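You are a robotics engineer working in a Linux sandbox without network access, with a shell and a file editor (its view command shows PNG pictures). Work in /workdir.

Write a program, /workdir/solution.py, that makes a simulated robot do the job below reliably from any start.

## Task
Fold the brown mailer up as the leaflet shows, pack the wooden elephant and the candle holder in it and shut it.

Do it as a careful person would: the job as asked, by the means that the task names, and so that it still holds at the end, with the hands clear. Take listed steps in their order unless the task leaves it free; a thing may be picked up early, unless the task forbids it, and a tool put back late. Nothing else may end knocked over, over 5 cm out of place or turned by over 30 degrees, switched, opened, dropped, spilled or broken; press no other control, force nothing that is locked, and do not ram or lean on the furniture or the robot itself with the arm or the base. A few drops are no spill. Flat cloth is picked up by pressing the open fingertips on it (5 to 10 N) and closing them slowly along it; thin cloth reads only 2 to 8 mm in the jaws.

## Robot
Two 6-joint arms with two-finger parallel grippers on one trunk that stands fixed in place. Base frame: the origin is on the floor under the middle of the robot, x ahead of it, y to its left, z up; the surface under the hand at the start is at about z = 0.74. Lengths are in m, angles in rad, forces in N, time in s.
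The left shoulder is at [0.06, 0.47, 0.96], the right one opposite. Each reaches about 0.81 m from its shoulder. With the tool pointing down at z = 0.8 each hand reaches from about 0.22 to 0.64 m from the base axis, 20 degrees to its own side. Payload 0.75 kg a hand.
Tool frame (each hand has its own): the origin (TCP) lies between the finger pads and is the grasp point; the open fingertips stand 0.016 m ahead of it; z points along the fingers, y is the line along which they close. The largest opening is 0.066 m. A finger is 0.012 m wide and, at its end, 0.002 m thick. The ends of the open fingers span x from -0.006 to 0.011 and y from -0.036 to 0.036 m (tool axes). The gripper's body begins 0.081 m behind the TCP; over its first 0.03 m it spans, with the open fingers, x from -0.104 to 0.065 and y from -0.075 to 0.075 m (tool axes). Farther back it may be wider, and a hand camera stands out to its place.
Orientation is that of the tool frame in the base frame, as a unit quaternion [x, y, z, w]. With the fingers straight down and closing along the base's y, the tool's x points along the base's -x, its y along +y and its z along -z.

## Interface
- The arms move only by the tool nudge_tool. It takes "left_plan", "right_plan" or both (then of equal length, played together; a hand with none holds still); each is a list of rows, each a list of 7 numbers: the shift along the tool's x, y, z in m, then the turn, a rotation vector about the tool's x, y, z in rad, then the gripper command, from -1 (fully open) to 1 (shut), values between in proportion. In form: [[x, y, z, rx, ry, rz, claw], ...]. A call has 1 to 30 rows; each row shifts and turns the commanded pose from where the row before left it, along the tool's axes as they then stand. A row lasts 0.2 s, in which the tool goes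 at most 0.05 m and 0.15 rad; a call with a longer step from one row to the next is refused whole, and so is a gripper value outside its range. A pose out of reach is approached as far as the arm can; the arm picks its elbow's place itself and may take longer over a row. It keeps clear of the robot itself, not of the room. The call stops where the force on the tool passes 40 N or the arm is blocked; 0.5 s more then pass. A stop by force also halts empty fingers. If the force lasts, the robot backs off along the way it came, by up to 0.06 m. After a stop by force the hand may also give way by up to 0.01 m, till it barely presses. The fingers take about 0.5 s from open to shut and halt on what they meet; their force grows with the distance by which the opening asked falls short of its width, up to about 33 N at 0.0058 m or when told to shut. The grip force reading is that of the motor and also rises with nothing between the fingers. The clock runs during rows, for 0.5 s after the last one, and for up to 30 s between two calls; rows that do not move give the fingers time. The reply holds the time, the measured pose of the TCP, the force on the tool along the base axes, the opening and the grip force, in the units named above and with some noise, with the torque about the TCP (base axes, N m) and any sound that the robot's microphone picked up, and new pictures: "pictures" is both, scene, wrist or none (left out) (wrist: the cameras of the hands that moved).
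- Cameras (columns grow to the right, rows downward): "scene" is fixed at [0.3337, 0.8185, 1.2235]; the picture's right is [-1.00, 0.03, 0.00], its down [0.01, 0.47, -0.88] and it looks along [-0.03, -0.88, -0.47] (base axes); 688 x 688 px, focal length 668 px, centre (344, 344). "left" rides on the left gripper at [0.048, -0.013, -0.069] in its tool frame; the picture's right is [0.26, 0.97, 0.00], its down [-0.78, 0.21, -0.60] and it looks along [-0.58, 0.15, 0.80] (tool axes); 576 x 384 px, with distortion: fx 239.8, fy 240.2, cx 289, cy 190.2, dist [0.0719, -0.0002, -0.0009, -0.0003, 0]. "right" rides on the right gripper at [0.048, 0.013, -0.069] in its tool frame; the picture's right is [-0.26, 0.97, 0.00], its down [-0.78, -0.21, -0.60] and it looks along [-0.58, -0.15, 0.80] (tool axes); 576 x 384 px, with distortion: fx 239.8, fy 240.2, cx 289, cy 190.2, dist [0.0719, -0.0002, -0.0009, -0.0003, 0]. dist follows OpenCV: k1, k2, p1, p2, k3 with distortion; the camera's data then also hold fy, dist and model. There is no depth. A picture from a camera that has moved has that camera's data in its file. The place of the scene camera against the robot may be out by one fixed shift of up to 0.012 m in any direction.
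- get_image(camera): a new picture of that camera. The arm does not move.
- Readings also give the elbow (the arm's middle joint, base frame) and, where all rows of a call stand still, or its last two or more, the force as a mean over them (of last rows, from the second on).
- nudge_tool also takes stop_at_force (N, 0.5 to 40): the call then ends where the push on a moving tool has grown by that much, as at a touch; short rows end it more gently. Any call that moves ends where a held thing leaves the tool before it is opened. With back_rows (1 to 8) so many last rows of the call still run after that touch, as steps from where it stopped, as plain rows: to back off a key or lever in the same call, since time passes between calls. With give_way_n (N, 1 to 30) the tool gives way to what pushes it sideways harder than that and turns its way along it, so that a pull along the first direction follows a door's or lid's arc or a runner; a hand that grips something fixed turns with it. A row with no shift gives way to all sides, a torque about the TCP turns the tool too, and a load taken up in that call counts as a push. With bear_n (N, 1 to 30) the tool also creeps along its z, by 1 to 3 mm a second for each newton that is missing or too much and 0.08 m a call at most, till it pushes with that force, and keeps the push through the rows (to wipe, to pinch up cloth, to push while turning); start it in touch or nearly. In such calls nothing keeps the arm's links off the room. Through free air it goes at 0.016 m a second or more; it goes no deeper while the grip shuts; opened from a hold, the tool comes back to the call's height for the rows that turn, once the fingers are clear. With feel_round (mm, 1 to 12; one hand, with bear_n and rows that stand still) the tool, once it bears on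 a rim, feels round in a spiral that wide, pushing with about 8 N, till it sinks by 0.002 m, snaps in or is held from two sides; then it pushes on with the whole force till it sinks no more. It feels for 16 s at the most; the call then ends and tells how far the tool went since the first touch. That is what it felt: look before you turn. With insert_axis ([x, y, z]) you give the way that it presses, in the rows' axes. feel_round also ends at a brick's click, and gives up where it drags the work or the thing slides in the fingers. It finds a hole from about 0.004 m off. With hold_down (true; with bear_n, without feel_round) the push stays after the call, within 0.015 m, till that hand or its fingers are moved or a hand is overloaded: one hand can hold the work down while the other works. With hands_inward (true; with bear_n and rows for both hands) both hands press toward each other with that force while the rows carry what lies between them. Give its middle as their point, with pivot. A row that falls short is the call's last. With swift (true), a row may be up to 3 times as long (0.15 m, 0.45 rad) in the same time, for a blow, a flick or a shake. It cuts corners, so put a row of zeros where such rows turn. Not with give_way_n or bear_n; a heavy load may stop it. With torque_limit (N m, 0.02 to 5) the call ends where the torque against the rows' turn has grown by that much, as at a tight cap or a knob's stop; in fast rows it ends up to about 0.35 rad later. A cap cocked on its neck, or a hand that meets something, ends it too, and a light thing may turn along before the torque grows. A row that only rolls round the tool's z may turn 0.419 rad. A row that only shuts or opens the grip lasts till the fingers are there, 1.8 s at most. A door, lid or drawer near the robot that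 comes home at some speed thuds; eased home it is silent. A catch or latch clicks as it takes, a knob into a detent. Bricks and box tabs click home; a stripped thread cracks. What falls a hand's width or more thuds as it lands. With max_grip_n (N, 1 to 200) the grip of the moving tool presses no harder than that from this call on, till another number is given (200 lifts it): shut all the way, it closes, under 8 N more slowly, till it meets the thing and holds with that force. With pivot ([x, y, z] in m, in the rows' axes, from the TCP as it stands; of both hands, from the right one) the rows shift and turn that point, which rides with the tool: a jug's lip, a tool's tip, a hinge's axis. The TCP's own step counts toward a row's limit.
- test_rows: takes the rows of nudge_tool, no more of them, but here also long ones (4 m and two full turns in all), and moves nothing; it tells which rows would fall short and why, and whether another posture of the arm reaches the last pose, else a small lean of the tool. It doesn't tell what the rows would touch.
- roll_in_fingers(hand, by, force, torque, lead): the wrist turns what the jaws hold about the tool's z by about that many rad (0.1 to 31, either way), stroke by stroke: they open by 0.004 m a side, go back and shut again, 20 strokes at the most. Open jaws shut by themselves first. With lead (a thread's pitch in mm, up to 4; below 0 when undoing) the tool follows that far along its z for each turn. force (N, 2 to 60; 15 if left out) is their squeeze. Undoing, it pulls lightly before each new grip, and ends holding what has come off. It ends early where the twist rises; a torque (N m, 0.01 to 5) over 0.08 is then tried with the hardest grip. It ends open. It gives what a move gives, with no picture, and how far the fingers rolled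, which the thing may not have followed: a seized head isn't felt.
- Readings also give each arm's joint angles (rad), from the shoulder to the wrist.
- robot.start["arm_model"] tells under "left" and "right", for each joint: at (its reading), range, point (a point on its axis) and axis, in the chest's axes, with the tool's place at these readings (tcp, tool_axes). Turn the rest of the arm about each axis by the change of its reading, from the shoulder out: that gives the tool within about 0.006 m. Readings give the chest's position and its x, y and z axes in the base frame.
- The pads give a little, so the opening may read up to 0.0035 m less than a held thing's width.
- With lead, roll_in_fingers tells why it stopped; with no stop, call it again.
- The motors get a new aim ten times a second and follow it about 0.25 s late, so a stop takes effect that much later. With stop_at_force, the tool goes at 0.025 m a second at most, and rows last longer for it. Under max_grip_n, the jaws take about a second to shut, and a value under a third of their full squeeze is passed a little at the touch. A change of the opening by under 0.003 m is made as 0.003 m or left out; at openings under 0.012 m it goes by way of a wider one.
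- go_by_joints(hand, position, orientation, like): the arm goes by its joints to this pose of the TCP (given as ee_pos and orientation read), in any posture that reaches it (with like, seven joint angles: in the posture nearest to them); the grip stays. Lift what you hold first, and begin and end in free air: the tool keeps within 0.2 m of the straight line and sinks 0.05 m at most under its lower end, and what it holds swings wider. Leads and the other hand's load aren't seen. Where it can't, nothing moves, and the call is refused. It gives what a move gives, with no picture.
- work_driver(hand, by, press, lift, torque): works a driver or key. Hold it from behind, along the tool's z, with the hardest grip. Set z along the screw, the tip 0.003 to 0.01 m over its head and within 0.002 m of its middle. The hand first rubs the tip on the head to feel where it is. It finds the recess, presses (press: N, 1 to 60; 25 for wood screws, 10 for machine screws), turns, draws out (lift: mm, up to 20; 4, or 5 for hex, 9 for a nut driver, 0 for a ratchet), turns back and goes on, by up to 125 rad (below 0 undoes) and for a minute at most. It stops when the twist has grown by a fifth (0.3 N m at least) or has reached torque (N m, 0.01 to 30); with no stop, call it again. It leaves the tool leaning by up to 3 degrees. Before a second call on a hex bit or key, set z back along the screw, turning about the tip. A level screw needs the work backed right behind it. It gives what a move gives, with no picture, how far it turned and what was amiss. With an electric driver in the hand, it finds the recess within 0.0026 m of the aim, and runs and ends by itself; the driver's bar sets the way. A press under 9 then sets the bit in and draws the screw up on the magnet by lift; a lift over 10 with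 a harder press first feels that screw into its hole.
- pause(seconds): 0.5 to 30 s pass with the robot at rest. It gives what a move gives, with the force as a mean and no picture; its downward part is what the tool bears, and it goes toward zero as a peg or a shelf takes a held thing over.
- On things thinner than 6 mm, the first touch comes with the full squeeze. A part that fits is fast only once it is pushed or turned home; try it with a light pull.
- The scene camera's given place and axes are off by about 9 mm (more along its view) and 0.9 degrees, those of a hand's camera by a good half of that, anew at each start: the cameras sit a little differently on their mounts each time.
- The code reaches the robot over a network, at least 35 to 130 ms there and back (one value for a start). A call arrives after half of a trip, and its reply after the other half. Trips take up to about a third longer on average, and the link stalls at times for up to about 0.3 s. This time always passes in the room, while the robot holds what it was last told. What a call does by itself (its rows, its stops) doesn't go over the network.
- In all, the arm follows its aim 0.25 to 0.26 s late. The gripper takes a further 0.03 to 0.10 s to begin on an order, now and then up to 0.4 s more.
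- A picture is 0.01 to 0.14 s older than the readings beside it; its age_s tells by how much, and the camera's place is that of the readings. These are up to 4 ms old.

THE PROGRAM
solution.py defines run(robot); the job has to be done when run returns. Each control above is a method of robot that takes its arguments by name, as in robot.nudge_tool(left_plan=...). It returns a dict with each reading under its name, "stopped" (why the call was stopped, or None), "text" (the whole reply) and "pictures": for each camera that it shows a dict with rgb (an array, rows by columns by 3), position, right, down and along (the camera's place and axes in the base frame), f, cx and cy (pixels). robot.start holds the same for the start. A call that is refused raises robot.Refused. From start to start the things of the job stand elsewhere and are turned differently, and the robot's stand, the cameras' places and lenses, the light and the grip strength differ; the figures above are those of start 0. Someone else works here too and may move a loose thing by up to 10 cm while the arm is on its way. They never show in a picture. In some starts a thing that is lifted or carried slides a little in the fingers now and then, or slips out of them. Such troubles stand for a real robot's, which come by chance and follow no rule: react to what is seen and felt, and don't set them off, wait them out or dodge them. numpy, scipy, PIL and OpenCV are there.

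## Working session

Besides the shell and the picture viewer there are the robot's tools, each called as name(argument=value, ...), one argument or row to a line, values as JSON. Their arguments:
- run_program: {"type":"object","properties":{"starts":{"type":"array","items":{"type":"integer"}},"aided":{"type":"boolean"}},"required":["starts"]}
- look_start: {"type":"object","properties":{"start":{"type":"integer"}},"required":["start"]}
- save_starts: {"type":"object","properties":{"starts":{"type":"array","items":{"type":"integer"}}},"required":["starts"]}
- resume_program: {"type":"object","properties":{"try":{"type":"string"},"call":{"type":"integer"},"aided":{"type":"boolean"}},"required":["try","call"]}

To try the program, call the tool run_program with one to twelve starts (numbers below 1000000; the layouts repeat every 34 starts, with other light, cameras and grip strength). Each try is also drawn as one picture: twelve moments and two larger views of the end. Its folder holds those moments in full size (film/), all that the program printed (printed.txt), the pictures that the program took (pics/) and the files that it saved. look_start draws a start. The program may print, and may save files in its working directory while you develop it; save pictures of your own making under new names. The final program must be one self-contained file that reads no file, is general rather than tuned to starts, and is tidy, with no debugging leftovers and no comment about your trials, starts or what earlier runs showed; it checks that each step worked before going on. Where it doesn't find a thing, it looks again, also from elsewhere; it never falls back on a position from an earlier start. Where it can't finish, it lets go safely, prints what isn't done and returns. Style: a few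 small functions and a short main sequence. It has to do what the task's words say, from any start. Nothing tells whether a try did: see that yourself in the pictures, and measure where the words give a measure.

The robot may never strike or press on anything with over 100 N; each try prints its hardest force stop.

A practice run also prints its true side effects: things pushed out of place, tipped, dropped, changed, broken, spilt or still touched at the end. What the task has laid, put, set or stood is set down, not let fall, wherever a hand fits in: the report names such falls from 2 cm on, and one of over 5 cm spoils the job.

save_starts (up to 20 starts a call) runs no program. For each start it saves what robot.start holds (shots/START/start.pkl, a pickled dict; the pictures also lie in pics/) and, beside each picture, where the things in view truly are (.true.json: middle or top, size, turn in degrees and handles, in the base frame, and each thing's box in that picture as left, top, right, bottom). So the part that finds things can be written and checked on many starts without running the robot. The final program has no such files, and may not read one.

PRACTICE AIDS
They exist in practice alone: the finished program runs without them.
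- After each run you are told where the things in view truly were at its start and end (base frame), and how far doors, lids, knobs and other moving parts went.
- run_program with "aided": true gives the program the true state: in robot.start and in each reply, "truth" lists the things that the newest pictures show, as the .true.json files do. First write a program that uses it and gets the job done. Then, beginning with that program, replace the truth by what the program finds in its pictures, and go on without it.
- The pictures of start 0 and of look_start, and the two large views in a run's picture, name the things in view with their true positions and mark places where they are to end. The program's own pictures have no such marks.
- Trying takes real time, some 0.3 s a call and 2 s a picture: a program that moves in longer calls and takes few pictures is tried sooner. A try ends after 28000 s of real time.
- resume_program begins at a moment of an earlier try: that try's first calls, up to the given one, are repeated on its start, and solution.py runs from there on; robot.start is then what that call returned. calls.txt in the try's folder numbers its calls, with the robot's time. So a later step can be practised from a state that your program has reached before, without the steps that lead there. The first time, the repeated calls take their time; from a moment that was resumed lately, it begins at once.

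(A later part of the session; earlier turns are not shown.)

```bash
cd /workdir; cat src/c_vision.py
```

```text
# ---------------------------------------------------------------- pictures

def steadied(history, value):
    """Note the value, and give it back kept near the median of its kind."""
    history.append(value)
    return median_low(history) + np.clip(value - median_low(history), -0.01, 0.01)


def redness(log, clipped, lit, arm):
    """How much redder than the table each pixel is; where its red is clipped, its yellowness stands in."""
    red, yellow = log[..., 0] - log[..., 1], log[..., 1] - log[..., 2]
    surplus = steadied(arm.surpluses, np.median(np.r_[(yellow - red)[lit & ~clipped[..., 0]], 0.09]))
    red = np.where(clipped[..., 0], np.maximum(red, yellow - surplus), red)
    counts, levels = np.histogram(red[lit & ~clipped[..., 1]], 100, (-0.15, 0.35))
    counts = np.sqrt(np.convolve(counts, np.hanning(9), 'same'))
    card = 1.25 if clipped[lit, 1].mean() > 0.05 else 0.75  # a lone peak is the card's only if the table is washed out
    return red - steadied(arm.tints, levels[np.argmax(counts[:-14] + card * counts[14:])])


class Shot:
    """A picture in which card is told from the table by its redness, with its camera's place and axes."""

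    def __init__(self, g, side):
        arm, lens = g.arm[side], g.reply['pictures'][NAME[side]]
        p, R = arm.read_pose(g.reply)
        axes = Rotation.from_matrix(np.column_stack([lens[k] for k in ('right', 'down', 'along')])).as_matrix()
        self.side, self.q, self.eye = side, arm.read_joints(g.reply), (R.T @ (lens['position'] - p), R.T @ axes)
        fx, fy = lens['f'], lens.get('fy', lens['f'])
        self.K = np.array([[fx, 0, lens['cx'] - 0.5], [0, fy, lens['cy'] - 0.5], [0, 0, 1]])
        self.mount_on(arm.errors())
        self.read(cv2.undistort(lens['rgb'], self.K, np.array(lens.get('dist', np.zeros(5)), float)), arm)

    def mount_on(self, errors):
        offset, seat, mount = errors.reshape(3, 6)
        p, R = true_pose(self.side, self.q + offset, seat)
        self.C, self.R = p + R @ (self.eye[0] + mount[:3]), R @ turn_by(mount[3:]) @ self.eye[1]

    def read(self, rgb, arm):
        rgb = cv2.GaussianBlur(rgb.astype('f4'), (0, 0), 0.8)
        log = np.log(rgb + 4)
        pixels = np.dstack(np.mgrid[:rgb.shape[0], :rgb.shape[1]][::-1])
        x, y = np.moveaxis(self.cast(pixels, 0), 2, 0)
        self.on_table = (x > 0.1) & (x < 0.6) & (abs(y) < 0.7)
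        middle = self.on_table & (x > 0.2) & (x < 0.52)
        middle = middle if middle.sum() > 2000 else np.ones_like(middle)
        self.light = log[..., 1] - np.percentile(log[..., 1][middle], 90)
        self.red = redness(log, rgb > 245, middle & (self.light > -0.6), arm)
        self.teal = log[..., 1:].min(2) - log[..., 0] > 0.15
        excess = self.red - np.clip(0.025 - 0.058 * self.light, 0.035, 0.085)  # the table, too, is redder in shade
        known = (self.light > np.where(excess > 0, -1.6, -0.85)) & ~self.teal
        known = cv2.morphologyEx(known.astype('u1'), cv2.MORPH_OPEN, np.ones((3, 3)))
        known = cv2.morphologyEx(known, cv2.MORPH_CLOSE, np.ones((5, 5)))
        self.known = cv2.erode(known, np.ones((5, 5)), borderValue=0)
        self.card = np.clip(excess / 0.025, -1, 1) * self.known
        self.small = cv2.resize(self.card.astype('f4'), None, fx=0.5, fy=0.5, interpolation=cv2.INTER_AREA)

    def project(self, points):
        seen = (points - self.C) @ self.R @ self.K.T
        return seen[..., :2] / np.maximum(seen[..., 2:], 0.02)

    def cast(self, pixels, height):
        """Where the rays of these pixels come down to that height (mm) over the table."""
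        rays = (pixels - self.K[:2, 2]) / self.K.diagonal()[:2] @ self.R.T[:2] + self.R[:, 2]
        return self.C[:2] + rays[..., :2] * (TABLE + height / 1000 - self.C[2]) / np.minimum(rays[..., 2:], -1e-3)


def sample(image, pixels):
    return map_coordinates(image, [pixels[..., 1], pixels[..., 0]], order=1, output=float)


def shoot(g, side):
    g.wait(0.5)
    g.call('get_image', camera=NAME[side])
    return Shot(g, side)


def shoot_from(g, side, *views):
    """Pictures of a hand's camera from these places (x, y, height in mm), with the tool's heading and tilt."""
    shots = []
    for x, y, height, heading, tilt in views:
        R = lean(heading * side, tilt)
        way = Way(np.array([x, y * side, height]) / 1000 + TABLE * UP + R @ [-0.048, 0, 0.069], R, OPEN, None)
        if shots:
            g.jump(side, g.arm[side].posture(way, 1))
        else:
            g.travel(side, way, 1)
        shots.append(shoot(g, side))
    g.park(side)
    return shots


# ---------------------------------------------------------------- fitting the mailer to pictures

HINGES = list(PANELS)[1:]
MOST = {LID: 93, part(LEFT, OUTER): 93, part(RIGHT, OUTER): 93}  # where other panels stop them
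ARM_ERRORS = np.array([25, 15, 15, 40, 40, 40, 6, 6, 6, 15, 15, 0, 4, 4, 4, 7, 7, 7]) / 1000  # their likely sizes
SHOT_ERRORS = np.array([0.6, 0.6, 0.6, 2, 2, 2]) / 1000


def trace_rims():
    """Points along every panel's outline with their outward normals, and the half planes of each panel's hull."""
    rims, hulls = [], np.tile([0, 0, -1e3], (len(PANELS), 12, 1))
    for i, panel in enumerate(PANELS.values()):
        for a, b in zip(panel.outline, np.roll(panel.outline, -1, 0)):
            length = np.linalg.norm(b - a)
            d = (b - a) / max(length, 1e-6)
            rims += [(*(a + d * t), -d[1], d[0], i) for t in np.arange(3, length - 2, 4)]
        planes = np.unique(ConvexHull(panel.outline).equations, axis=0)
        hulls[i, :len(planes)] = planes
    rims = np.array(rims)
    return np.c_[rims[:, :2], 0 * rims[:, 0]], np.c_[rims[:, 2:4], 0 * rims[:, 0]], rims[:, 4].astype(int), hulls


RIM, RIM_OUT, RIM_PANEL, HULLS = trace_rims()


def posed(box, places):
    """The axes and the origin of each panel in the base frame."""
    R, t = (np.array(x) for x in zip(*places.values()))
    return rz(box[2]) @ R, t @ rz(box[2]).T / 1000 + [box[0], box[1], TABLE]


def carried(pose, panel, points):
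    return np.einsum('nij,nj->ni', pose[0][panel], points) / 1000 + pose[1][panel]


def edges(shot, pose, chosen=slice(None)):
    """The rim points that show: panel, place on it, pixel, outward direction there, and whether card lies behind."""
    R, t = pose
    panel, rim, out = RIM_PANEL[chosen], RIM[chosen], RIM_OUT[chosen]
    eye = np.einsum('pji,pj->pi', R, shot.C - t) * 1000
    across = np.cross(np.cross(UP, out), eye[panel] - rim)
    across *= (np.sign((across * out).sum(1)) / (np.linalg.norm(across, axis=1) + 1e-9))[:, None]
    rim = rim + 1.5 * np.sign(across[:, 2:]) * UP
    beyond = carried(pose, panel, rim + 2.5 * across)
    rays = (beyond - shot.C) @ R * 1000
    share = -eye[:, 2:] / (rays[..., 2] + 1e-9)
    hits = eye[:, None, :2] + share[..., None] * rays[..., :2]
    hit = ((hits @ HULLS[..., :2].transpose(0, 2, 1) + HULLS[:, None, :, 2]).max(2) < 1) & (share > 0)
    depth = np.where(hit, (share - 1) * np.linalg.norm(rays[0], axis=1), np.inf).min(0)
    pixel = shot.project(carried(pose, panel, rim))
    normal = shot.project(beyond) - pixel
    normal /= np.linalg.norm(normal, axis=1, keepdims=True) + 1e-9
    shows = (depth > 10) & (sample(shot.known, pixel) > 0.5) & ((beyond - shot.C) @ shot.R[:, 2] > 0.03)
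    return panel[shows], rim[shows], pixel[shows], normal[shows], np.isfinite(depth[shows])


def edge_strength(shot, pixel, normal, inner, steps):
    """How much each step (pixels) outward from each point looks like the card's edge, from 0 to about 1."""
    def profile(image, shift):
        return sample(image, pixel[:, None] + (steps + shift)[:, None] * normal[:, None])

    shade = np.tanh(np.abs(profile(shot.light, -1) - profile(shot.light, 1)) / 0.25)
    colour = (profile(shot.card, -1.5) - profile(shot.card, 1.5)) / 2
    return np.where(inner[:, None], shade, colour) * (profile(shot.known, -2) * profile(shot.known, 2) > 0.9)


def cover(shots, pose):
    """Card pixels less table pixels within the mailer's outline."""
    corners = [panel.outline @ R.T[:2] / 1000 + t for panel, R, t in zip(PANELS.values(), *pose)]
    cuts, corners, total = np.cumsum([len(c) for c in corners])[:-1], np.vstack(corners), 0
    for shot in shots:
        mask = np.zeros(shot.small.shape, 'u1')
        for outline in np.split(((shot.project(corners) - 0.5) * 8).astype('i4'), cuts):
            cv2.fillPoly(mask, [outline], 1, shift=4)
        total += 4 * cv2.sumElems(cv2.copyTo(shot.small, mask))[0]
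    return total


def match(shots, box, fold):
    pose = posed(box, folded(fold))
    total = cover(shots, pose)
    for shot in shots:
        _, _, pixel, normal, inner = edges(shot, pose)
        total += 10 * (edge_strength(shot, pixel, normal, inner, np.arange(-2, 2.1)).max(1) - 0.4).sum()
    return total


def shift_to_fit(shots, box, fold, size):
    """Step the mailer's pose, in ever smaller steps from that size (m), to where it covers the most card."""
    places = folded(fold)
    best = cover(shots, posed(box, places))
    while size > 0.001:
        tries = box + np.vstack([np.eye(3), -np.eye(3)]) * size * [1, 1, 6]
        scores = [cover(shots, posed(b, places)) for b in tries]
        if max(scores) > best:
            box, best = tries[np.argmax(scores)], max(scores)
        else:
            size /= 2
    return box


def scan_table(shots, fold):
    """The mailer's pose, wherever it lies before the robot."""
    places = folded(fold)
    grid = np.mgrid[0.18:0.5:0.04, -0.24:0.25:0.04, -1:1.1:0.25].reshape(3, -1).T
    best = grid[np.argsort([cover(shots, posed(box, places)) for box in grid])[-5:]]
    return max((shift_to_fit(shots, box, fold, 0.02) for box in best), key=lambda box: cover(shots, posed(box, places)))


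def scan_hinges(shots, box, fold, hinges, cost=1):
    """Swing each of these hinges in turn to where it matches best, at that cost for each degree."""
    fold = dict(fold)
    for span, step in (170, 6), (12, 2):
        box = shift_to_fit(shots, box, fold, 0.004)
        for hinge in hinges:
            now = fold[hinge]
            swings = np.arange(-span // step, span // step + 1) * step
            tries = [a for a in now + swings if -45 < a < MOST.get(hinge, 135)]
            fold[hinge] = max(tries, key=lambda a: match(shots, box, {**fold, hinge: a}) - cost * abs(a - now))
    return box, fold


def edge_errors(shot, state, reach, free):
    """How far (pixels) the edges lie from where the state puts them, with weights, and its change with the state."""
    def pose_at(z):
        shot.mount_on(z[-18:])
        return posed(z[:3], folded(dict(zip(HINGES, z[3:]))))

    panel, rim, pixel, normal, inner = edges(shot, pose_at(state))
    steps = np.arange(-reach, reach + 0.01, 0.25)
    strength = edge_strength(shot, pixel, normal, inner, steps)
    strength = np.maximum(strength - 0.8 * strength.max(1, keepdims=True), 0) * (strength > 0.35)
    found = strength.any(1)
    strength *= np.abs(steps - steps[strength.argmax(1)][:, None]) < 3
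    errors = strength @ steps / (strength.sum(1) + 1e-9)
    weights = found * np.where(inner, 0.1, 0.5) / (1 + (errors / max(1, reach / 3)) ** 2)
    slopes = np.zeros((len(pixel), len(state)))
    for i in np.flatnonzero(free):
        pose = pose_at(state + 1e-5 * np.eye(len(state))[i])
        slopes[:, i] = ((shot.project(carried(pose, panel, rim)) - pixel) * normal).sum(1) / 1e-5
    pose_at(state)
    return errors, weights, slopes, (found & (abs(errors) < 2))[~inner]


def fit_edges(g, shots, hinge_slack, arm_slack=0, reaches=(10, 8, 6, 4, 3, 3)):
    """Fit pose, hinges and, if they are given slack, the arms' errors to the edges; gives the share of edges found."""
    x = np.r_[g.box, [g.fold[h] for h in HINGES], g.arm[LEFT].errors(), g.arm[RIGHT].errors(), np.zeros(6 * len(shots))]
    slack = np.r_[0.03, 0.03, 0.2, hinge_slack, np.tile(arm_slack * ARM_ERRORS, 2), np.tile(SHOT_ERRORS, len(shots))]
    unit, shared = np.eye(len(x)), 3 + len(HINGES)
    likely = np.r_[x[:shared], np.zeros(len(x) - shared)]
    for reach in reaches:
        A, b, found = unit.copy(), np.divide(likely - x, slack, out=0 * x, where=slack > 0), []
        for i, shot in enumerate(shots):
            own = np.vstack([unit[:shared], unit[shared + 18 * (shot.side == RIGHT):][:18]])
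            own[-6:] += unit[shared + 36 + 6 * i:][:6]
            errors, weights, slopes, near = edge_errors(shot, own @ x, reach, own @ slack)
            J = slopes @ own * slack
            A, b = A + J.T * weights @ J, b + J.T * weights @ errors
            found += near.tolist()
        x += slack * np.linalg.solve(A, b)
    g.box, g.fold = x[:3], dict(zip(HINGES, x[3:shared]))
    if arm_slack:
        for side, errors in zip(NAME, x[shared:shared + 36].reshape(2, 18)):
            g.arm[side].recalibrate(errors)
    return sum(found) / max(len(found), 60)


def fit_hinges(g, moved):
    return fit_edges(g, g.shots, [0 if hinge in g.locked else 10 if hinge in moved else 1.5 for hinge in HINGES])


def fit_expected(g, box, fold, expected):
    """Find the mailer near that pose, whether or not the hinges have moved as expected."""
    folds = [fold, {**fold, **expected}][:1 + bool(expected)]
    states = [scan_hinges(g.shots, box, fold, expected) for fold in folds]
    g.box, g.fold = max(states, key=lambda state: match(g.shots, *state))
    return fit_hinges(g, expected)


def fit_others(g, expected):
    """Find the flaps that have been moved unawares."""
    fold = g.fold
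    flaps = [hinge for hinge in HINGES
             if hinge not in g.locked and (hinge in expected or not hinge.endswith((TOP, INNER)))]
    g.box, g.fold = scan_hinges(g.shots, g.box, fold, flaps, 3)
    return fit_hinges(g, [hinge for hinge in flaps if hinge in expected or g.fold[hinge] != fold[hinge]])


def look(g, expected=None):
    """Update the mailer's pose and hinge angles from fresh pictures, and take more where they don't agree with it."""
    free, x = [side for side in NAME if side != g.holder], np.clip(1000 * g.box[0] + 15, 300, 390)
    beside, before = (x, 195, 290, -92, 3), (250, 150, 320, -48, 3)
    high, low = (300, 240, 400, -75, 8), (x - 30, 260, 170, -85, 22)
    expected = {hinge: angle for hinge, angle in (expected or {}).items() if hinge not in g.locked}
    box, fold, g.shots = g.box, g.fold, []
    first = (beside, low) if expected.get(LID, 0) > 80 else (beside, before)[:3 - len(free)]
    for views, enough in (first, 0.72), ((high, before), 0.6):
        for side in free:
            g.shots += shoot_from(g, side, *views)
        found = fit_expected(g, box, fold, expected)
        if found < 0.6:
            found = fit_expected(g, scan_table(g.shots[-3:], {**fold, **expected}), fold, expected)
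        if found < 0.8:
            found = fit_others(g, expected)
        if found > enough:
            return
    raise Unfinished('find the mailer')


def survey(g):
    """Find the flat blank, and learn from its outline how far each hand truly is from where it is read."""
    views = ((330, 110, 300, -95, 8), (330, 200, 290, -92, 3), (250, 150, 320, -48, 3), (290, 80, 230, -10, -20),
             (270, 60, 190, -50, -15), (300, 200, 170, -90, 30), (380, 60, 220, -130, 0), (290, 20, 170, -55, 10),
             (380, 170, 190, -125, 30), (290, 190, 190, -55, 32))
    g.park(LEFT, RIGHT)
    for _ in range(3):
        shots = shoot_from(g, LEFT, *views) + shoot_from(g, RIGHT, *views)
        g.box = shift_to_fit(shots, scan_table(shots[:2] + shots[len(views):][:2], g.fold), g.fold, 0.01)
        if fit_edges(g, shots, np.zeros(len(HINGES)), 1, (30, 25, 20, 15, 10, 6, 4, 3, 3)) > 0.75:
            return
        for arm in g.arm.values():
            arm.recalibrate(np.zeros(18))
    raise Unfinished('find the flat mailer')


# ---------------------------------------------------------------- finding the things to pack

# Size and width in the jaws (mm), the turn from the outline's main axis to the body's, and the place (v) in the mailer.
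Thing = namedtuple('Thing', 'name size grip skew berth')
HOLDER = Thing('candle holder', (53, 53, 20), (45, 58), 0, -29)
ELEPHANT = Thing('wooden elephant', (86, 52, 17), (18, 56), 12, 35)
THINGS = HOLDER, ELEPHANT


def sight(shot, thing, least=0.5):
    """The thing's middle and heading, if at least that share of it shows, by its colour, over the table."""
    orange = (shot.red > np.clip(0.12 - 0.25 * shot.light, 0.12, 0.27)) & (shot.light + shot.red > -1)  # glare pales it
    colour = shot.teal & (shot.light > -2.2) if thing is HOLDER else orange
    mask = cv2.morphologyEx((colour & shot.on_table).astype('u1'), cv2.MORPH_OPEN, np.ones((2, 2)), anchor=(0, 0))
    count, labels = cv2.connectedComponents(cv2.dilate(mask, np.ones((7, 7))))
    sizes = np.bincount(labels[mask > 0], minlength=count)
    if sizes.max() < 40:
        return None
    points = shot.cast(np.argwhere((labels == sizes.argmax()) & colour)[:, ::-1], thing.size[2] / 2)
    longest = np.linalg.eigh(np.cov(points.T))[1][:, 1]
    heading = np.degrees(np.arctan2(longest[1], longest[0])) + thing.skew
    axes = rz(rad(heading))[:2, :2]
    low, high = (points @ axes).min(0), (points @ axes).max(0)
    if not least < np.prod((high - low) * 1000 / thing.size[:2]) < 2.2:
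        return None
    return axes @ (low + high) / 2, heading


def search(g, thing):
    """Look over the table, beginning on the side where the thing belongs, until it shows."""
    first = np.sign(thing.berth)
    for view in (340, 470, 380, -90, -12), (340, 220, 380, -90, -8), (380, 330, 380, 0, -28), (280, 100, 380, -30, -10):
        for side in first, -first:
            seen = side != g.holder and sight(shoot_from(g, side, view)[0], thing)
            if seen:
                return seen
    raise Unfinished(f'find the {thing.name}')


def is_inside(g, spot):
    return np.all(np.abs((spot - g.box[:2]) @ rz(g.box[2])[:2, :2]) < [0.05, 0.075])


def is_packed(g, thing):
    return any(seen and is_inside(g, seen[0]) for seen in (sight(shot, thing, 0.2) for shot in g.shots))
```

```bash
cd /workdir; cat dev/mk.sh; echo ------; cat dev/e4.py; echo ------; cat dev/sum.sh; ls runs | tail -30; cat dev/vislog.py
```

```text
#!/bin/bash
# mk.sh [run call] : builds solution.py with dev hooks (dev/extra.py names the extra hook files); with run/call resumes dev/e4.py main
cd /workdir; cat src/a_rig.py src/b_model.py src/c_vision.py src/d_steps.py dev/hook.py $(cat dev/extra.txt) > solution.py
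if [ -n "$1" ]; then python - >> solution.py <<P
import pickle,glob,base64
L=pickle.load(open(sorted(glob.glob('runs/$1*'))[0]+'/log.pkl','rb'));print('STATE=%r'%base64.b64encode([r for r in L if r['n']==$2][-1]['state']).decode())
P
cat dev/e4.py >> solution.py; else echo STATE=None >> solution.py; fi
------
def resumed(g):
    g.reply=g.robot.start;g.n=0
    for s,a in g.arm.items():
        a.gap=min(OPEN,g.opening(s));a.settle(g.reply);a.surpluses=[]
    for sd in NAME: g.locked.update({FRONT:89.5,BACK:89.5,part(sd,OUTER):89.5,part(sd,TOP):88,part(sd,INNER):92,part(sd,FRONT_EAR):90,part(sd,BACK_EAR):90})
    g.fold.update(g.locked);g.fold.update({part(LEFT,WING):90,part(RIGHT,WING):90,TUCK:60,LID:0});g.box=np.array([.36,0,0])
def watch(names):
    _play=Rig.play
    def play(g,aims,**o):
        try: _play(g,aims,**o)
        finally:
            f=sys._getframe(1);N=[]
            while f: N.append(f.f_code.co_name);f=f.f_back
            if set(names)&set(N[:4]):
                g.call('get_image',camera='scene');T=truth(g.reply)
                say('     ',N[2],g.lag(LEFT).round(),'w',round(g.opening(LEFT)),*[f"{SHORT[k]}={T[k]['now']:.0f}" for k in (LID,TUCK,part(1,WING),part(-1,WING),BACK,FRONT) if k in T],'brown mailer' in T and ((mine(g,true_box(T,{**g.fold,**{k:T[k]['now'] for k in HINGES if k in T}}))-g.box)*[1000,1000,57.3]).round(1))
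    Rig.play=play
def main(g):
    resumed(g);look(g,{part(LEFT,WING):90,part(RIGHT,WING):90,TUCK:60,LID:0});say(foldline(g.fold))
    watch(('shut','reopen'))
    say('home',shut(g));look(g,{LID:90,TUCK:88})
------
#!/bin/bash
# sum.sh run : unusual lines only
for d in /workdir/runs/$1*; do echo "== ${d##*/}"; grep -v 'left the tool' $d/out.txt | grep -v 'look q\(8[2-9]\|9[0-9]\|100\) [^/]*$' | grep -v 'crease_back.*B=14\|heard: click, click\|look q[89].* r\?l\?[a-z]*=.*[lr]t=9[0-9]/8[78]\|look q[89][0-9] 3[56]. -\?[0-9] -\?[0-9]   [lr]w=[89]./9.$\|^real time\|folded, packed' | cut -c1-200; done
091_start106
091_start118
091_start121
092_start118
093_start106
094_start106
095_start106
096_start106
097_start106
098_start106
099_start137
099_start139
099_start141
099_start144
099_start147
099_start150
099_start153
099_start156
099_start159
099_start162
099_start165
099_start168
100_start144
100_start147
106_start1032
106_start1056
106_start1062
106_start1075
107_start144
108_start144
_init=Shot.__init__;TAKEN=[]
def init(s,g,side):
    _init(s,g,side);lens=g.reply['pictures'][NAME.get(side,'scene')];d={k:v for k,v in s.__dict__.items() if k in('C','R','q','eye','side')};d['lens']={k:v for k,v in lens.items() if k!='rgb'};d['sum']=int(lens['rgb'][::16,::16].sum());TAKEN.append(d);s.d=d;s.g=g
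Shot.__init__=init
_survey,_look,_sight,_fit=survey,look,sight,fit_edges;Q=[]
def fit_edges(*a):
    Q.append(_fit(*a));return Q[-1]
def survey(g):
    g.seen=truth(g.reply);TAKEN.clear();Q.clear();g.warp=np.zeros(3)
    try: _survey(g)
    finally:
        T=dict(g.seen);DATA.append(dict(kind='survey',shots=list(TAKEN),T=T,n=g.n))
        if T: box0=true_box(T,g.fold);g.warp=np.r_[0,0,g.box[2]-box0[2]];g.warp[:2]=g.box[:2]-mine(g,box0)[:2]
        say('cal',np.round(Q,2),(g.box*[1000,1000,57.3]).round(1),'warp',(g.warp*[1000,1000,57.3]).round(1),*[np.degrees(g.arm[s].offset).round(1) for s in NAME]);keep(g,'cal')
def look(g,expected=None):
    g.seen={};TAKEN.clear();Q.clear();box,old=g.box,dict(g.fold)
    try: _look(g,expected)
    finally:
        T=dict(g.seen);w=expected or {};tf={**g.fold,**{k:T[k]['now'] for k in HINGES if k in T}}
        DATA.append(dict(kind='look',shots=list(TAKEN),T=T,n=g.n,watched=w,prior=(box,old),post=(g.box,dict(g.fold)),holder=g.holder))
        e=((g.box-mine(g,true_box(T,tf)))*[1000,1000,57.3]).round().astype(int) if 'brown mailer' in T else ''
        say(f'#{g.n} look','q'+','.join('%.0f'%(q*100) for q in Q),*(g.box*[1000,1000,57.3]).round().astype(int),f'E{e}' if len(e) and abs(e).max()>1 else '','tilt %d'%T['brown mailer']['tilt'] if T.get('brown mailer',{}).get('tilt',0)>1 else '',
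            *[f'{SHORT[k]}={v:.0f}'+(f'/{tf[k]:.0f}' if abs(v-tf[k])>2.5 else '') for k,v in g.fold.items() if abs(v-tf[k])>6 or k in w and(abs(v-old[k])>2 or k==next(iter(w)))]);keep(g,'look')
def sight(shot,thing,least=.5):
    r=_sight(shot,thing,least);g=shot.g;t=getattr(g,'seen',{}).get(thing.name);DATA.append(dict(kind='thing',name=thing.name,shots=[shot.d],T=dict(getattr(g,'seen',{})),n=g.n,least=least))
    e=None if r is None or not t else np.r_[(r[0]-mine(g,t['centre'][:2]))*1000,(thing is ELEPHANT)*((r[1]-t['yaw']+90)%180-90)].round()
    bad=least>.3 and (r is None or e is not None and abs(e).max()>6)
    (say if bad else lambda *a:_print(*a,file=ALL))(f'#{g.n} sight',thing.name[:6],shot.side,r and r[0].round(3),'err',e);return r
STAGES=((STAGES[0][0],survey),)+STAGES[1:]
```

```bash
cd /workdir; cat dev/hook.py; echo; cat dev/extra.txt; echo; cat runs/108_start144/out.txt; echo; cat runs/107_start144/out.txt; ls runs/108_start144 runs/108_start144/* | head -80
```

```text
# ======== dev hooks
import pickle,sys,time,base64
np.set_printoptions(precision=4,suppress=True,linewidth=200)
OUT=open('out.txt','w');ALL=open('all.txt','w');LOG=[];DATA=[];T0=time.time()
def say(*a): _print(*a,file=OUT,flush=True);_print(*a,file=ALL,flush=True)
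_print=print
def print(*a): say('>>',*a);_print(*a)
SHORT={'front wall':'F','back wall':'B','left front ear':'lfe','right front ear':'rfe','left back ear':'lbe','right back ear':'rbe','left outer wall':'lo','left wall top':'lt','left inner wall':'li','right outer wall':'ro','right wall top':'rt','right inner wall':'ri','lid':'lid','left lid wing':'lw','right lid wing':'rw','tuck flap':'tk'}
CENTRE={'front wall':(-89.5,0),'back wall':(89.6,0),'lid':(177.4,0),'tuck flap':(261.8,0)}
for s_ in NAME:
    for k_,(u_,v_) in {'outer wall':(0,123.9),'wall top':(0,157.8),'inner wall':(0,191.1),'back ear':(88.3,116),'front ear':(-88.4,116),'lid wing':(178.4,104.4)}.items(): CENTRE[part(s_,k_)]=(u_,v_*s_)
def truth(r): return {t['name'].replace('brown mailer ',''):t for t in r.get('truth',[])}
def true_box(T,fold):
    A=[(0,0,0)] if 'brown mailer' in T else [];B=[T['brown mailer']['centre']] if A else []
    for k,c in CENTRE.items():
        ch=[k]
        while PANELS[ch[-1]].parent!='floor': ch.append(PANELS[ch[-1]].parent)
        if all(x in T for x in ch): A.append(on_panel(fold,k,(*c,0))/1000);B.append(T[k]['centre'])
    if len(A)<3: return np.array([*T['brown mailer']['centre'][:2],rad(T['brown mailer']['yaw']+90)])
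    A=np.array(A)[:,:2]@[1,1j];B=np.array(B)[:,:2]@[1,1j];a=np.angle(((B-B.mean())*np.conj(A-A.mean())).sum());t=B.mean()-A.mean()*np.exp(1j*a);return np.array([t.real,t.imag,a])
def mine(g,p):
    x,y,a=g.warp;q=rz(a)[:2,:2]@(np.array(p[:2])-[.33,0])+[.33+x,y];return np.r_[q,p[2]+a] if len(p)>2 else q
_call=Rig.call
def call(g,tool,**kw):
    g.n=getattr(g,'n',0)+1;g.reply={k:v for k,v in g.reply.items() if k!='truth'}
    f=sys._getframe(1)
    while f.f_code.co_filename!=call.__code__.co_filename or f.f_code.co_name in('play','move','go','braced','jump','park','travel','grip','wait','shoot','shoot_from','<lambda>'): f=f.f_back
    tag=f'{f.f_code.co_name}:{f.f_lineno}'
    try: why=_call(g,tool,**kw)
    except g.robot.Refused as e: _print(f'#{g.n} {tag} refused',str(e)[:100],file=ALL);raise
    r=g.reply;o=f'#{g.n} {tag}';big=0
    if tool=='get_image':
        g.seen=getattr(g,'seen',{});g.seen.update(truth(r))
    else:
        for s,a in g.arm.items():
            if a.name+'_plan' in kw:
                e=(true_pose(s,a.read_joints(r)+a.offset,a.seat)[0]-a.way.p)*1000;big=max(big,abs(e).max()*(len(kw[a.name+'_plan'])<30))
                o+=f" |{a.name[0]} e{e.round().astype(int)} F{np.round(r[a.name+'_wrist_force']).astype(int)} w{g.opening(s):.0f}"
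        x=[l[:100] for l in r['text'].split('\n') if not l.startswith(('time','left_','right_','chest','left joints','right joints','stop'))]
        T=truth(r);now={SHORT[k]:round(T[k]['now']) for k in SHORT if k in T};old=getattr(g,'told',{});ch={k:v for k,v in now.items() if abs(v-old.get(k,0))>2};g.told=dict(old,**ch)
        o+=' '+why[:110]+' '.join(x)+' || '+' '.join(f'{k}={v}' for k,v in ch.items())
        say(o) if why or x or big>12 else _print(o,file=ALL,flush=True)
    LOG.append(dict(n=g.n,tag=tag,time=r.get('time'),reply={k:v for k,v in r.items() if k not in('pictures','text')}))
    return why
Rig.call=call
def keep(g,what):
    if LOG: LOG[-1]['state']=pickle.dumps({k:({s:dict(a.__dict__,way=tuple(a.way)) for s,a in v.items()} if k=='arm' else v) for k,v in g.__dict__.items() if k not in('robot','reply','shots','taken')})
def foldline(f,old={}): return ' '.join(f'{SHORT[k]}={v:.0f}' for k,v in f.items() if abs(v-old.get(k,0))>2)
_run=run
def run(robot):
    try:
        if STATE:
            g=Rig(robot);d=pickle.loads(base64.b64decode(STATE))
            for s,a in d.pop('arm').items(): g.arm[s].__dict__.update(a,way=Way(*a['way']))
            g.__dict__.update(d);main(g)
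        else: _run(robot)
    except Exception as e:
        import traceback; say(repr(e),[f.name+':'+str(f.lineno) for f in traceback.extract_tb(e.__traceback__)])
    say('real time %.0f'%(time.time()-T0),'sim',[r['time'] for r in LOG if r['time']][-1:]);pickle.dump(LOG,open('log.pkl','wb'));pickle.dump(DATA,open('data.pkl','wb'))

dev/vislog.py

#9 look q90 362 3 0   lw=90/95
F=90 B=90 tk=60 lfe=90 lbe=90 lw=90 lo=90 lt=88 li=92 rfe=90 rbe=90 rw=90 ro=90 rt=88 ri=92
      shut [ 0.  2. -1.] w 51 lid=4 tk=86 lw=94 rw=94 B=90 F=90 [  4.2 -14.9  -0.7]
#14 shut:1382 |l e[-2  0  1] F[ 1 -2  2] w38 stopped in row 14 (left hand): the held thing left the tool; the commanded pose is now the measured one || lid=56 tk=114
      shut [-2.  0.  1.] w 38 lid=56 tk=114 lw=94 rw=94 B=91 F=90 [  6.2 -16.9  -0.6]
      shut [ 0.  2. -6.] w 44 lid=77 tk=100 lw=94 rw=94 B=91 F=90 [ 11.  -14.5  -0.7]
      shut [-1.  2. -7.] w 66 lid=81 tk=97 lw=94 rw=94 B=91 F=90 [  5.5 -12.9   0.3]
      shut [-1.  3. -4.] w 66 lid=92 tk=88 lw=94 rw=94 B=91 F=89 [  3.6 -11.9   0.7]
      shut [-1.  2. -4.] w 66 lid=92 tk=88 lw=94 rw=94 B=91 F=89 [  3.4 -12.4   0.6]
home True
#42 look q88 365 -9 0   lid=85/92 tk=80/88
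real time 68 sim [1366.8]

#9 look q90 362 3 0   lw=90/95
home True
#61 look q84 360 -7 0   lid=86/92 tk=77/88
real time 1711 sim [1374.1]
runs/108_start144/all.txt
runs/108_start144/calls.txt
runs/108_start144/data.pkl
runs/108_start144/film.png
runs/108_start144/log.pkl
runs/108_start144/out.txt
runs/108_start144/printed.txt
runs/108_start144/solution.py

runs/108_start144:
all.txt
calls.txt
data.pkl
film
film.png
log.pkl
out.txt
pics
printed.txt
solution.py

runs/108_start144/film:
00_1309s.png
01_1328s.png
02_1328s.png
03_1332s.png
04_1335s.png
05_1335s.png
06_1337s.png
07_1337s.png
08_1338s.png
09_1347s.png
10_1347s.png
11_1367s.png

runs/108_start144/pics:
820_left.json
820_left.png
825_right.json
825_right.png
830_scene.json
830_scene.png
833_scene.json
833_scene.png
835_scene.json
835_scene.png
837_scene.json
837_scene.png
839_scene.json
839_scene.png
842_scene.json
842_scene.png
848_left.json
848_left.png
851_left.json
851_left.png
855_right.json
855_right.png
858_right.json
858_right.png
```

```bash
cd /workdir; ls runs/099_start144; cat runs/099_start144/printed.txt; sed -n '745,900p' runs/099_start144/calls.txt | cut -c1-200
```

```text
calls.txt
film.png
printed.txt
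solution.py
pack the candle holder: the candle holder has slipped out
shut the lid: stopped in row 4 (left hand): the force on the tool passed its limit at 40 N (the readings are from after the stop); the commanded pose is now the measured one
shut the lid: stopped in row 4 (left hand): the force on the tool passed its limit at 40 N (the readings are from after the stop); the commanded pose is now the measured one
shut the lid: a joint of the left arm is at its end
Stopped (shut the lid). Not done: shut the lid
745 1300.6 s pause
746 1300.7 s get_image
747 1302.2 s go_by_joints
748 1305.5 s go_by_joints
749 1307.0 s go_by_joints
750 1308.2 s nudge_tool
751 1309.3 s pause
752 1309.4 s get_image
753 1310.9 s go_by_joints
754 1312.7 s go_by_joints
755 1314.6 s go_by_joints
756 1316.4 s nudge_tool
757 1320.1 s nudge_tool
758 1320.9 s nudge_tool
759 1323.1 s nudge_tool
760 1325.3 s nudge_tool
761 1326.6 s nudge_tool
762 1333.2 s pause
763 1334.8 s nudge_tool
764 1336.3 s go_by_joints
765 1339.9 s pause
766 1341.6 s go_by_joints
767 1343.1 s go_by_joints
768 1344.1 s pause
769 1344.2 s get_image
770 1345.8 s go_by_joints
771 1346.8 s pause
772 1346.9 s get_image
773 1348.3 s go_by_joints
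774 1349.8 s go_by_joints
775 1350.8 s pause
776 1350.9 s get_image
777 1352.5 s go_by_joints
778 1353.5 s pause
779 1353.6 s get_image
780 1355.0 s go_by_joints
781 1360.9 s go_by_joints
782 1362.3 s go_by_joints
783 1363.7 s nudge_tool
784 1366.5 s nudge_tool
785 1368.1 s nudge_tool
786 1371.0 s go_by_joints
787 1372.6 s go_by_joints
788 1374.0 s nudge_tool
789 1377.4 s nudge_tool
790 1383.0 s pause
791 1385.8 s nudge_tool
792 1387.2 s go_by_joints
793 1389.0 s nudge_tool
794 1390.4 s go_by_joints
795 1394.0 s go_by_joints
796 1395.5 s go_by_joints
797 1397.7 s nudge_tool
798 1398.8 s pause
799 1398.9 s get_image
800 1400.4 s go_by_joints
801 1403.5 s go_by_joints
802 1405.0 s go_by_joints
803 1406.4 s nudge_tool
804 1407.5 s pause
805 1407.5 s get_image
806 1409.1 s go_by_joints
807 1412.4 s go_by_joints
808 1413.8 s go_by_joints
809 1415.5 s nudge_tool
810 1417.1 s nudge_tool
811 1419.3 s nudge_tool
812 1421.5 s nudge_tool
813 1422.9 s nudge_tool
814 1429.5 s pause
815 1431.1 s nudge_tool
816 1432.6 s go_by_joints
817 1436.3 s pause
818 1438.0 s go_by_joints
819 1439.5 s go_by_joints
820 1440.6 s pause
821 1440.7 s get_image
822 1442.2 s go_by_joints
823 1443.3 s pause
824 1443.4 s get_image
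825 1444.7 s go_by_joints
826 1446.2 s go_by_joints
827 1447.3 s pause
828 1447.4 s get_image
829 1448.9 s go_by_joints
830 1450.0 s pause
831 1450.1 s get_image
832 1451.5 s go_by_joints
833 1457.7 s go_by_joints
834 1459.2 s go_by_joints
835 1460.6 s nudge_tool
836 1463.4 s nudge_tool
837 1465.0 s nudge_tool
838 1467.9 s go_by_joints
839 1469.6 s go_by_joints
840 1471.0 s nudge_tool
841 1474.4 s nudge_tool
842 1479.9 s pause
843 1482.7 s nudge_tool
844 1484.2 s go_by_joints
845 1486.0 s nudge_tool
846 1487.5 s go_by_joints
847 1491.1 s go_by_joints
848 1492.6 s go_by_joints
849 1494.8 s nudge_tool
850 1495.9 s pause
851 1496.0 s get_image
852 1497.5 s go_by_joints
853 1500.8 s go_by_joints
854 1502.3 s go_by_joints
855 1503.7 s nudge_tool
856 1504.7 s pause
857 1504.8 s get_image
858 1506.4 s go_by_joints
859 1511.6 s go_by_joints
860 1512.9 s go_by_joints
861 1514.7 s nudge_tool
862 1516.5 s nudge_tool
863 1518.7 s nudge_tool
864 1520.9 s nudge_tool
865 1522.3 s nudge_tool
866 1523.9 s nudge_tool
867 1525.9 s nudge_tool
868 1527.3 s nudge_tool
869 1528.5 s go_by_joints
870 1530.3 s go_by_joints
871 1531.8 s go_by_joints
872 1532.9 s pause
873 1533.0 s get_image
874 1534.5 s go_by_joints
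875 1535.6 s pause
876 1535.7 s get_image
877 1537.1 s go_by_joints
878 1538.6 s go_by_joints
879 1539.6 s pause
880 1539.7 s get_image
881 1541.3 s go_by_joints
882 1542.3 s pause
883 1542.4 s get_image
884 1543.8 s go_by_joints
885 1548.8 s go_by_joints
886 1550.8 s go_by_joints
887 1552.2 s nudge_tool
888 1555.0 s nudge_tool
889 1556.6 s nudge_tool
890 1560.4 s go_by_joints
891 1562.3 s go_by_joints
892 1563.7 s nudge_tool
893 1567.1 s nudge_tool
894 1572.7 s pause
895 1575.5 s nudge_tool
896 1577.3 s go_by_joints
897 1579.1 s nudge_tool
898 1581.1 s go_by_joints
899 1585.4 s go_by_joints
900 1586.9 s go_by_joints
```

```bash
cd /workdir; cat runs/107_start144/all.txt | cut -c1-220; cat runs/108_start144/calls.txt | tail -45; cat dev/mont.py | head -30; cat dev/crop.py
```

```text
#1 look:730  || F=90 B=90 lbe=90 lo=90 lt=87 li=92 rt=88 ri=91 lw=95 rw=95 tk=62
#2 look:730  || 
#4 look:730  || rfe=90 rbe=90 ro=90
#5 look:730  || 
#6 look:730 |r e[0 0 0] F[-7 -7 -1] w66  || 
#7 look:730  || 
#9 look:730  || lfe=90
#9 look q90 362 3 0   lw=90/95
#10 shut:1380  || 
#11 shut:1380  || 
#12 shut:1381 |l e[1 1 1] F[-6  6  0] w66  || 
#14 shut:1381 |l e[ 0  2 -4] F[-13  12   1] w66  || lid=5 tk=84
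#16 shut:1381 |l e[ 1  1 -4] F[ 2 -2  2] w51  || lid=2 tk=93
#18 shut:1382 |l e[0 2 0] F[10 -9  3] w48  || lid=15 tk=100
#20 shut:1382 |l e[0 2 6] F[ 6 -4  4] w46  || lid=27 tk=108
#22 shut:1382 |l e[-2  0  2] F[ 4 -6  4] w40  || lid=44 tk=118
#24 shut:1382 |l e[-2  0  3] F[ 4 -6  3] w38  || lid=53
#26 shut:1383 |l e[-2  1 -2] F[ 0 -2  7] w38  || lid=66
#28 shut:1383 |l e[-2  2 -3] F[-6  6  5] w39  || lid=71 tk=111
#30 shut:1383 |l e[-1  2 -3] F[-5  6  4] w43  || lid=74 tk=101
#32 shut:1384 |l e[-1  3 -3] F[-4  6  4] w52  || 
#34 shut:1384 |l e[-1  3 -5] F[ 4 -4  4] w66  || lid=79
#36 shut:1388 |l e[-2  4 -7] F[ 3 -2  7] w66  || lid=86 tk=93
#38 shut:1388 |l e[-3  4 -3] F[ 0  3 13] w66  || lid=91 tk=88
#40 shut:1389  || 
#41 shut:1391 |l e[-2  3 -3] F[-4  5  6] w66  || 
#43 shut:1391 |l e[ 0  0 -1] F[ 1  1 -6] w66  || 
#45 shut:1392  || 
#46 shut:1393  || 
home True
#47 look:730  || 
#48 look:730  || 
#49 look:730  || 
#51 look:730  || 
#52 look:730  || 
#54 look:730  || 
#55 look:730  || 
#56 look:730  || 
#58 look:730  || 
#59 look:730  || 
#61 look:730  || 
#61 look q84 360 -7 0   lid=86/92 tk=77/88
real time 1711 sim [1374.1]
751 1309.3 s pause
752 1309.4 s get_image
753 1310.9 s go_by_joints
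754 1312.4 s go_by_joints
755 1313.5 s pause
756 1313.5 s get_image
757 1315.1 s go_by_joints
758 1316.6 s go_by_joints
759 1317.6 s nudge_tool
760 1318.6 s pause
761 1318.7 s get_image
762 1320.2 s go_by_joints
763 1324.0 s go_by_joints
764 1325.9 s go_by_joints
765 1327.7 s nudge_tool
766 1327.8 s get_image
767 1331.5 s nudge_tool
768 1332.3 s nudge_tool
769 1332.3 s get_image
770 1334.5 s nudge_tool
771 1334.6 s get_image
772 1336.8 s nudge_tool
773 1336.9 s get_image
774 1338.3 s nudge_tool
775 1338.3 s get_image
776 1344.9 s pause
777 1346.5 s nudge_tool
778 1346.6 s get_image
779 1348.1 s go_by_joints
780 1351.7 s pause
781 1353.4 s go_by_joints
782 1354.9 s go_by_joints
783 1356.0 s pause
784 1356.0 s get_image
785 1357.6 s go_by_joints
786 1358.7 s pause
787 1358.7 s get_image
788 1360.1 s go_by_joints
789 1361.6 s go_by_joints
790 1362.7 s pause
791 1362.7 s get_image
792 1364.3 s go_by_joints
793 1365.4 s pause
794 1365.4 s get_image
795 1366.8 s go_by_joints
import sys,cv2,numpy as np,glob
# usage: mont.py out cols width files...
out,cols,w=sys.argv[1],int(sys.argv[2]),int(sys.argv[3]);ims=[]
for f in sys.argv[4:]:
    a=cv2.imread(f);a=cv2.resize(a,(w,int(a.shape[0]*w/a.shape[1])),interpolation=cv2.INTER_AREA if w<a.shape[1] else cv2.INTER_CUBIC)
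    cv2.putText(a,'/'.join(f.split('/')[-3::2])[:-4],(4,14),0,0.45,(0,0,255),1);ims.append(a)
rows=[]
for i in range(0,len(ims),cols):
    r=ims[i:i+cols];h=max(a.shape[0] for a in r)
    r=[np.pad(a,((0,h-a.shape[0]),(0,0),(0,0))) for a in r]+[np.zeros((h,w,3),np.uint8)]*(cols-len(r));rows.append(np.hstack(r))
cv2.imwrite(out,np.vstack(rows))
import sys,cv2,numpy as np
# crop.py x0 y0 size cols scale files
x,y,n,c=map(int,sys.argv[1:5]);k=float(sys.argv[5]);L=[]
for f in sys.argv[6:]:
    im=cv2.resize(cv2.imread(f)[y:y+n,x:x+n],None,fx=k,fy=k,interpolation=cv2.INTER_CUBIC);cv2.putText(im,f.split('/')[-1][:-4],(3,14),0,.5,(0,0,255));L.append(im)
while len(L)%c:L.append(L[0]*0)
cv2.imwrite('/workdir/pics/a.png',np.vstack([np.hstack(L[i:i+c]) for i in range(0,len(L),c)]))
```

View /workdir/runs/108_start144/film.png

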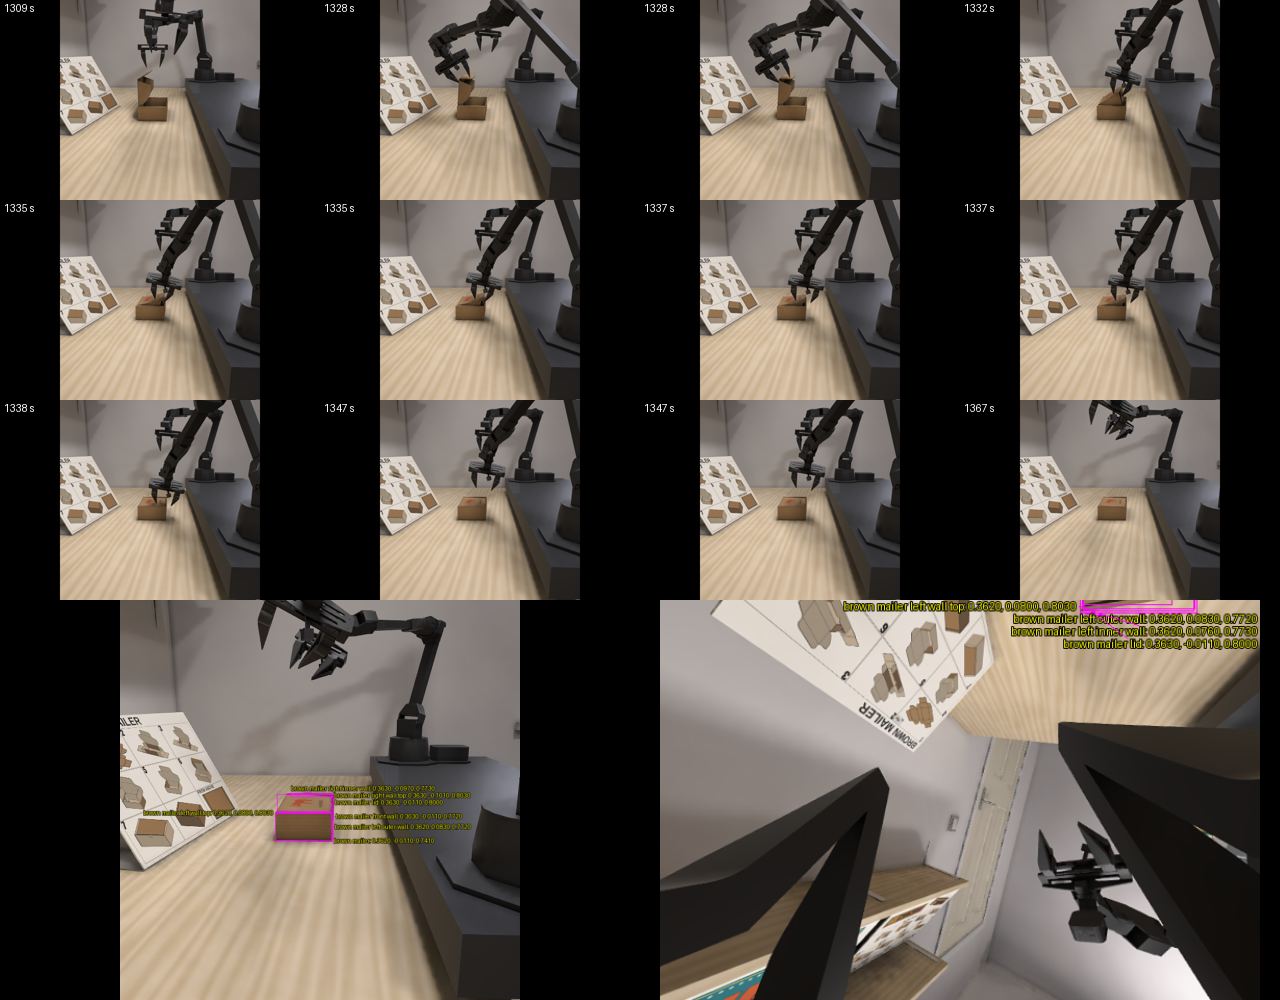

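```bash
cd /workdir; python dev/crop.py 190 150 280 3 1.9 runs/108_start144/pics/83?_scene.png runs/108_start144/pics/842_scene.png; cat runs/108_start144/all.txt | cut -c1-200 | sed -n 8,30p
```

```text
#9 look q90 362 3 0   lw=90/95
F=90 B=90 tk=60 lfe=90 lbe=90 lw=90 lo=90 lt=88 li=92 rfe=90 rbe=90 rw=90 ro=90 rt=88 ri=92
#10 shut:1380  || 
#11 shut:1380  || 
#12 shut:1381 |l e[ 0  2 -1] F[-7  6  3] w51  || lid=4 tk=86
      shut [ 0.  2. -1.] w 51 lid=4 tk=86 lw=94 rw=94 B=90 F=90 [  4.2 -14.9  -0.7]
#14 shut:1382 |l e[-2  0  1] F[ 1 -2  2] w38 stopped in row 14 (left hand): the held thing left the tool; the commanded pose is now the measured one || lid=56 tk=114
#15 shut:1382 |l e[-2  0  1] F[ 2 -4  2] w38 |r e[-1  0 -2] F[5 4 3] w66  || 
      shut [-2.  0.  1.] w 38 lid=56 tk=114 lw=94 rw=94 B=91 F=90 [  6.2 -16.9  -0.6]
#17 shut:1383 |l e[ 0  2 -6] F[-5  7  4] w44  || lid=77 tk=100
      shut [ 0.  2. -6.] w 44 lid=77 tk=100 lw=94 rw=94 B=91 F=90 [ 11.  -14.5  -0.7]
#19 shut:1384 |l e[-1  2 -7] F[ 1 -1  3] w66  || lid=81 tk=97
      shut [-1.  2. -7.] w 66 lid=81 tk=97 lw=94 rw=94 B=91 F=90 [  5.5 -12.9   0.3]
#21 shut:1388 |l e[-1  3 -4] F[ 0  3 17] w66  || lid=92 tk=88
      shut [-1.  3. -4.] w 66 lid=92 tk=88 lw=94 rw=94 B=91 F=89 [  3.6 -11.9   0.7]
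#23 shut:1389  || 
#24 shut:1391 |l e[-1  2 -4] F[ 0  2 -6] w66  || 
      shut [-1.  2. -4.] w 66 lid=92 tk=88 lw=94 rw=94 B=91 F=89 [  3.4 -12.4   0.6]
#26 shut:1392  || 
#27 shut:1393  || 
home True
#28 look:730  || 
#29 look:730  || 
```

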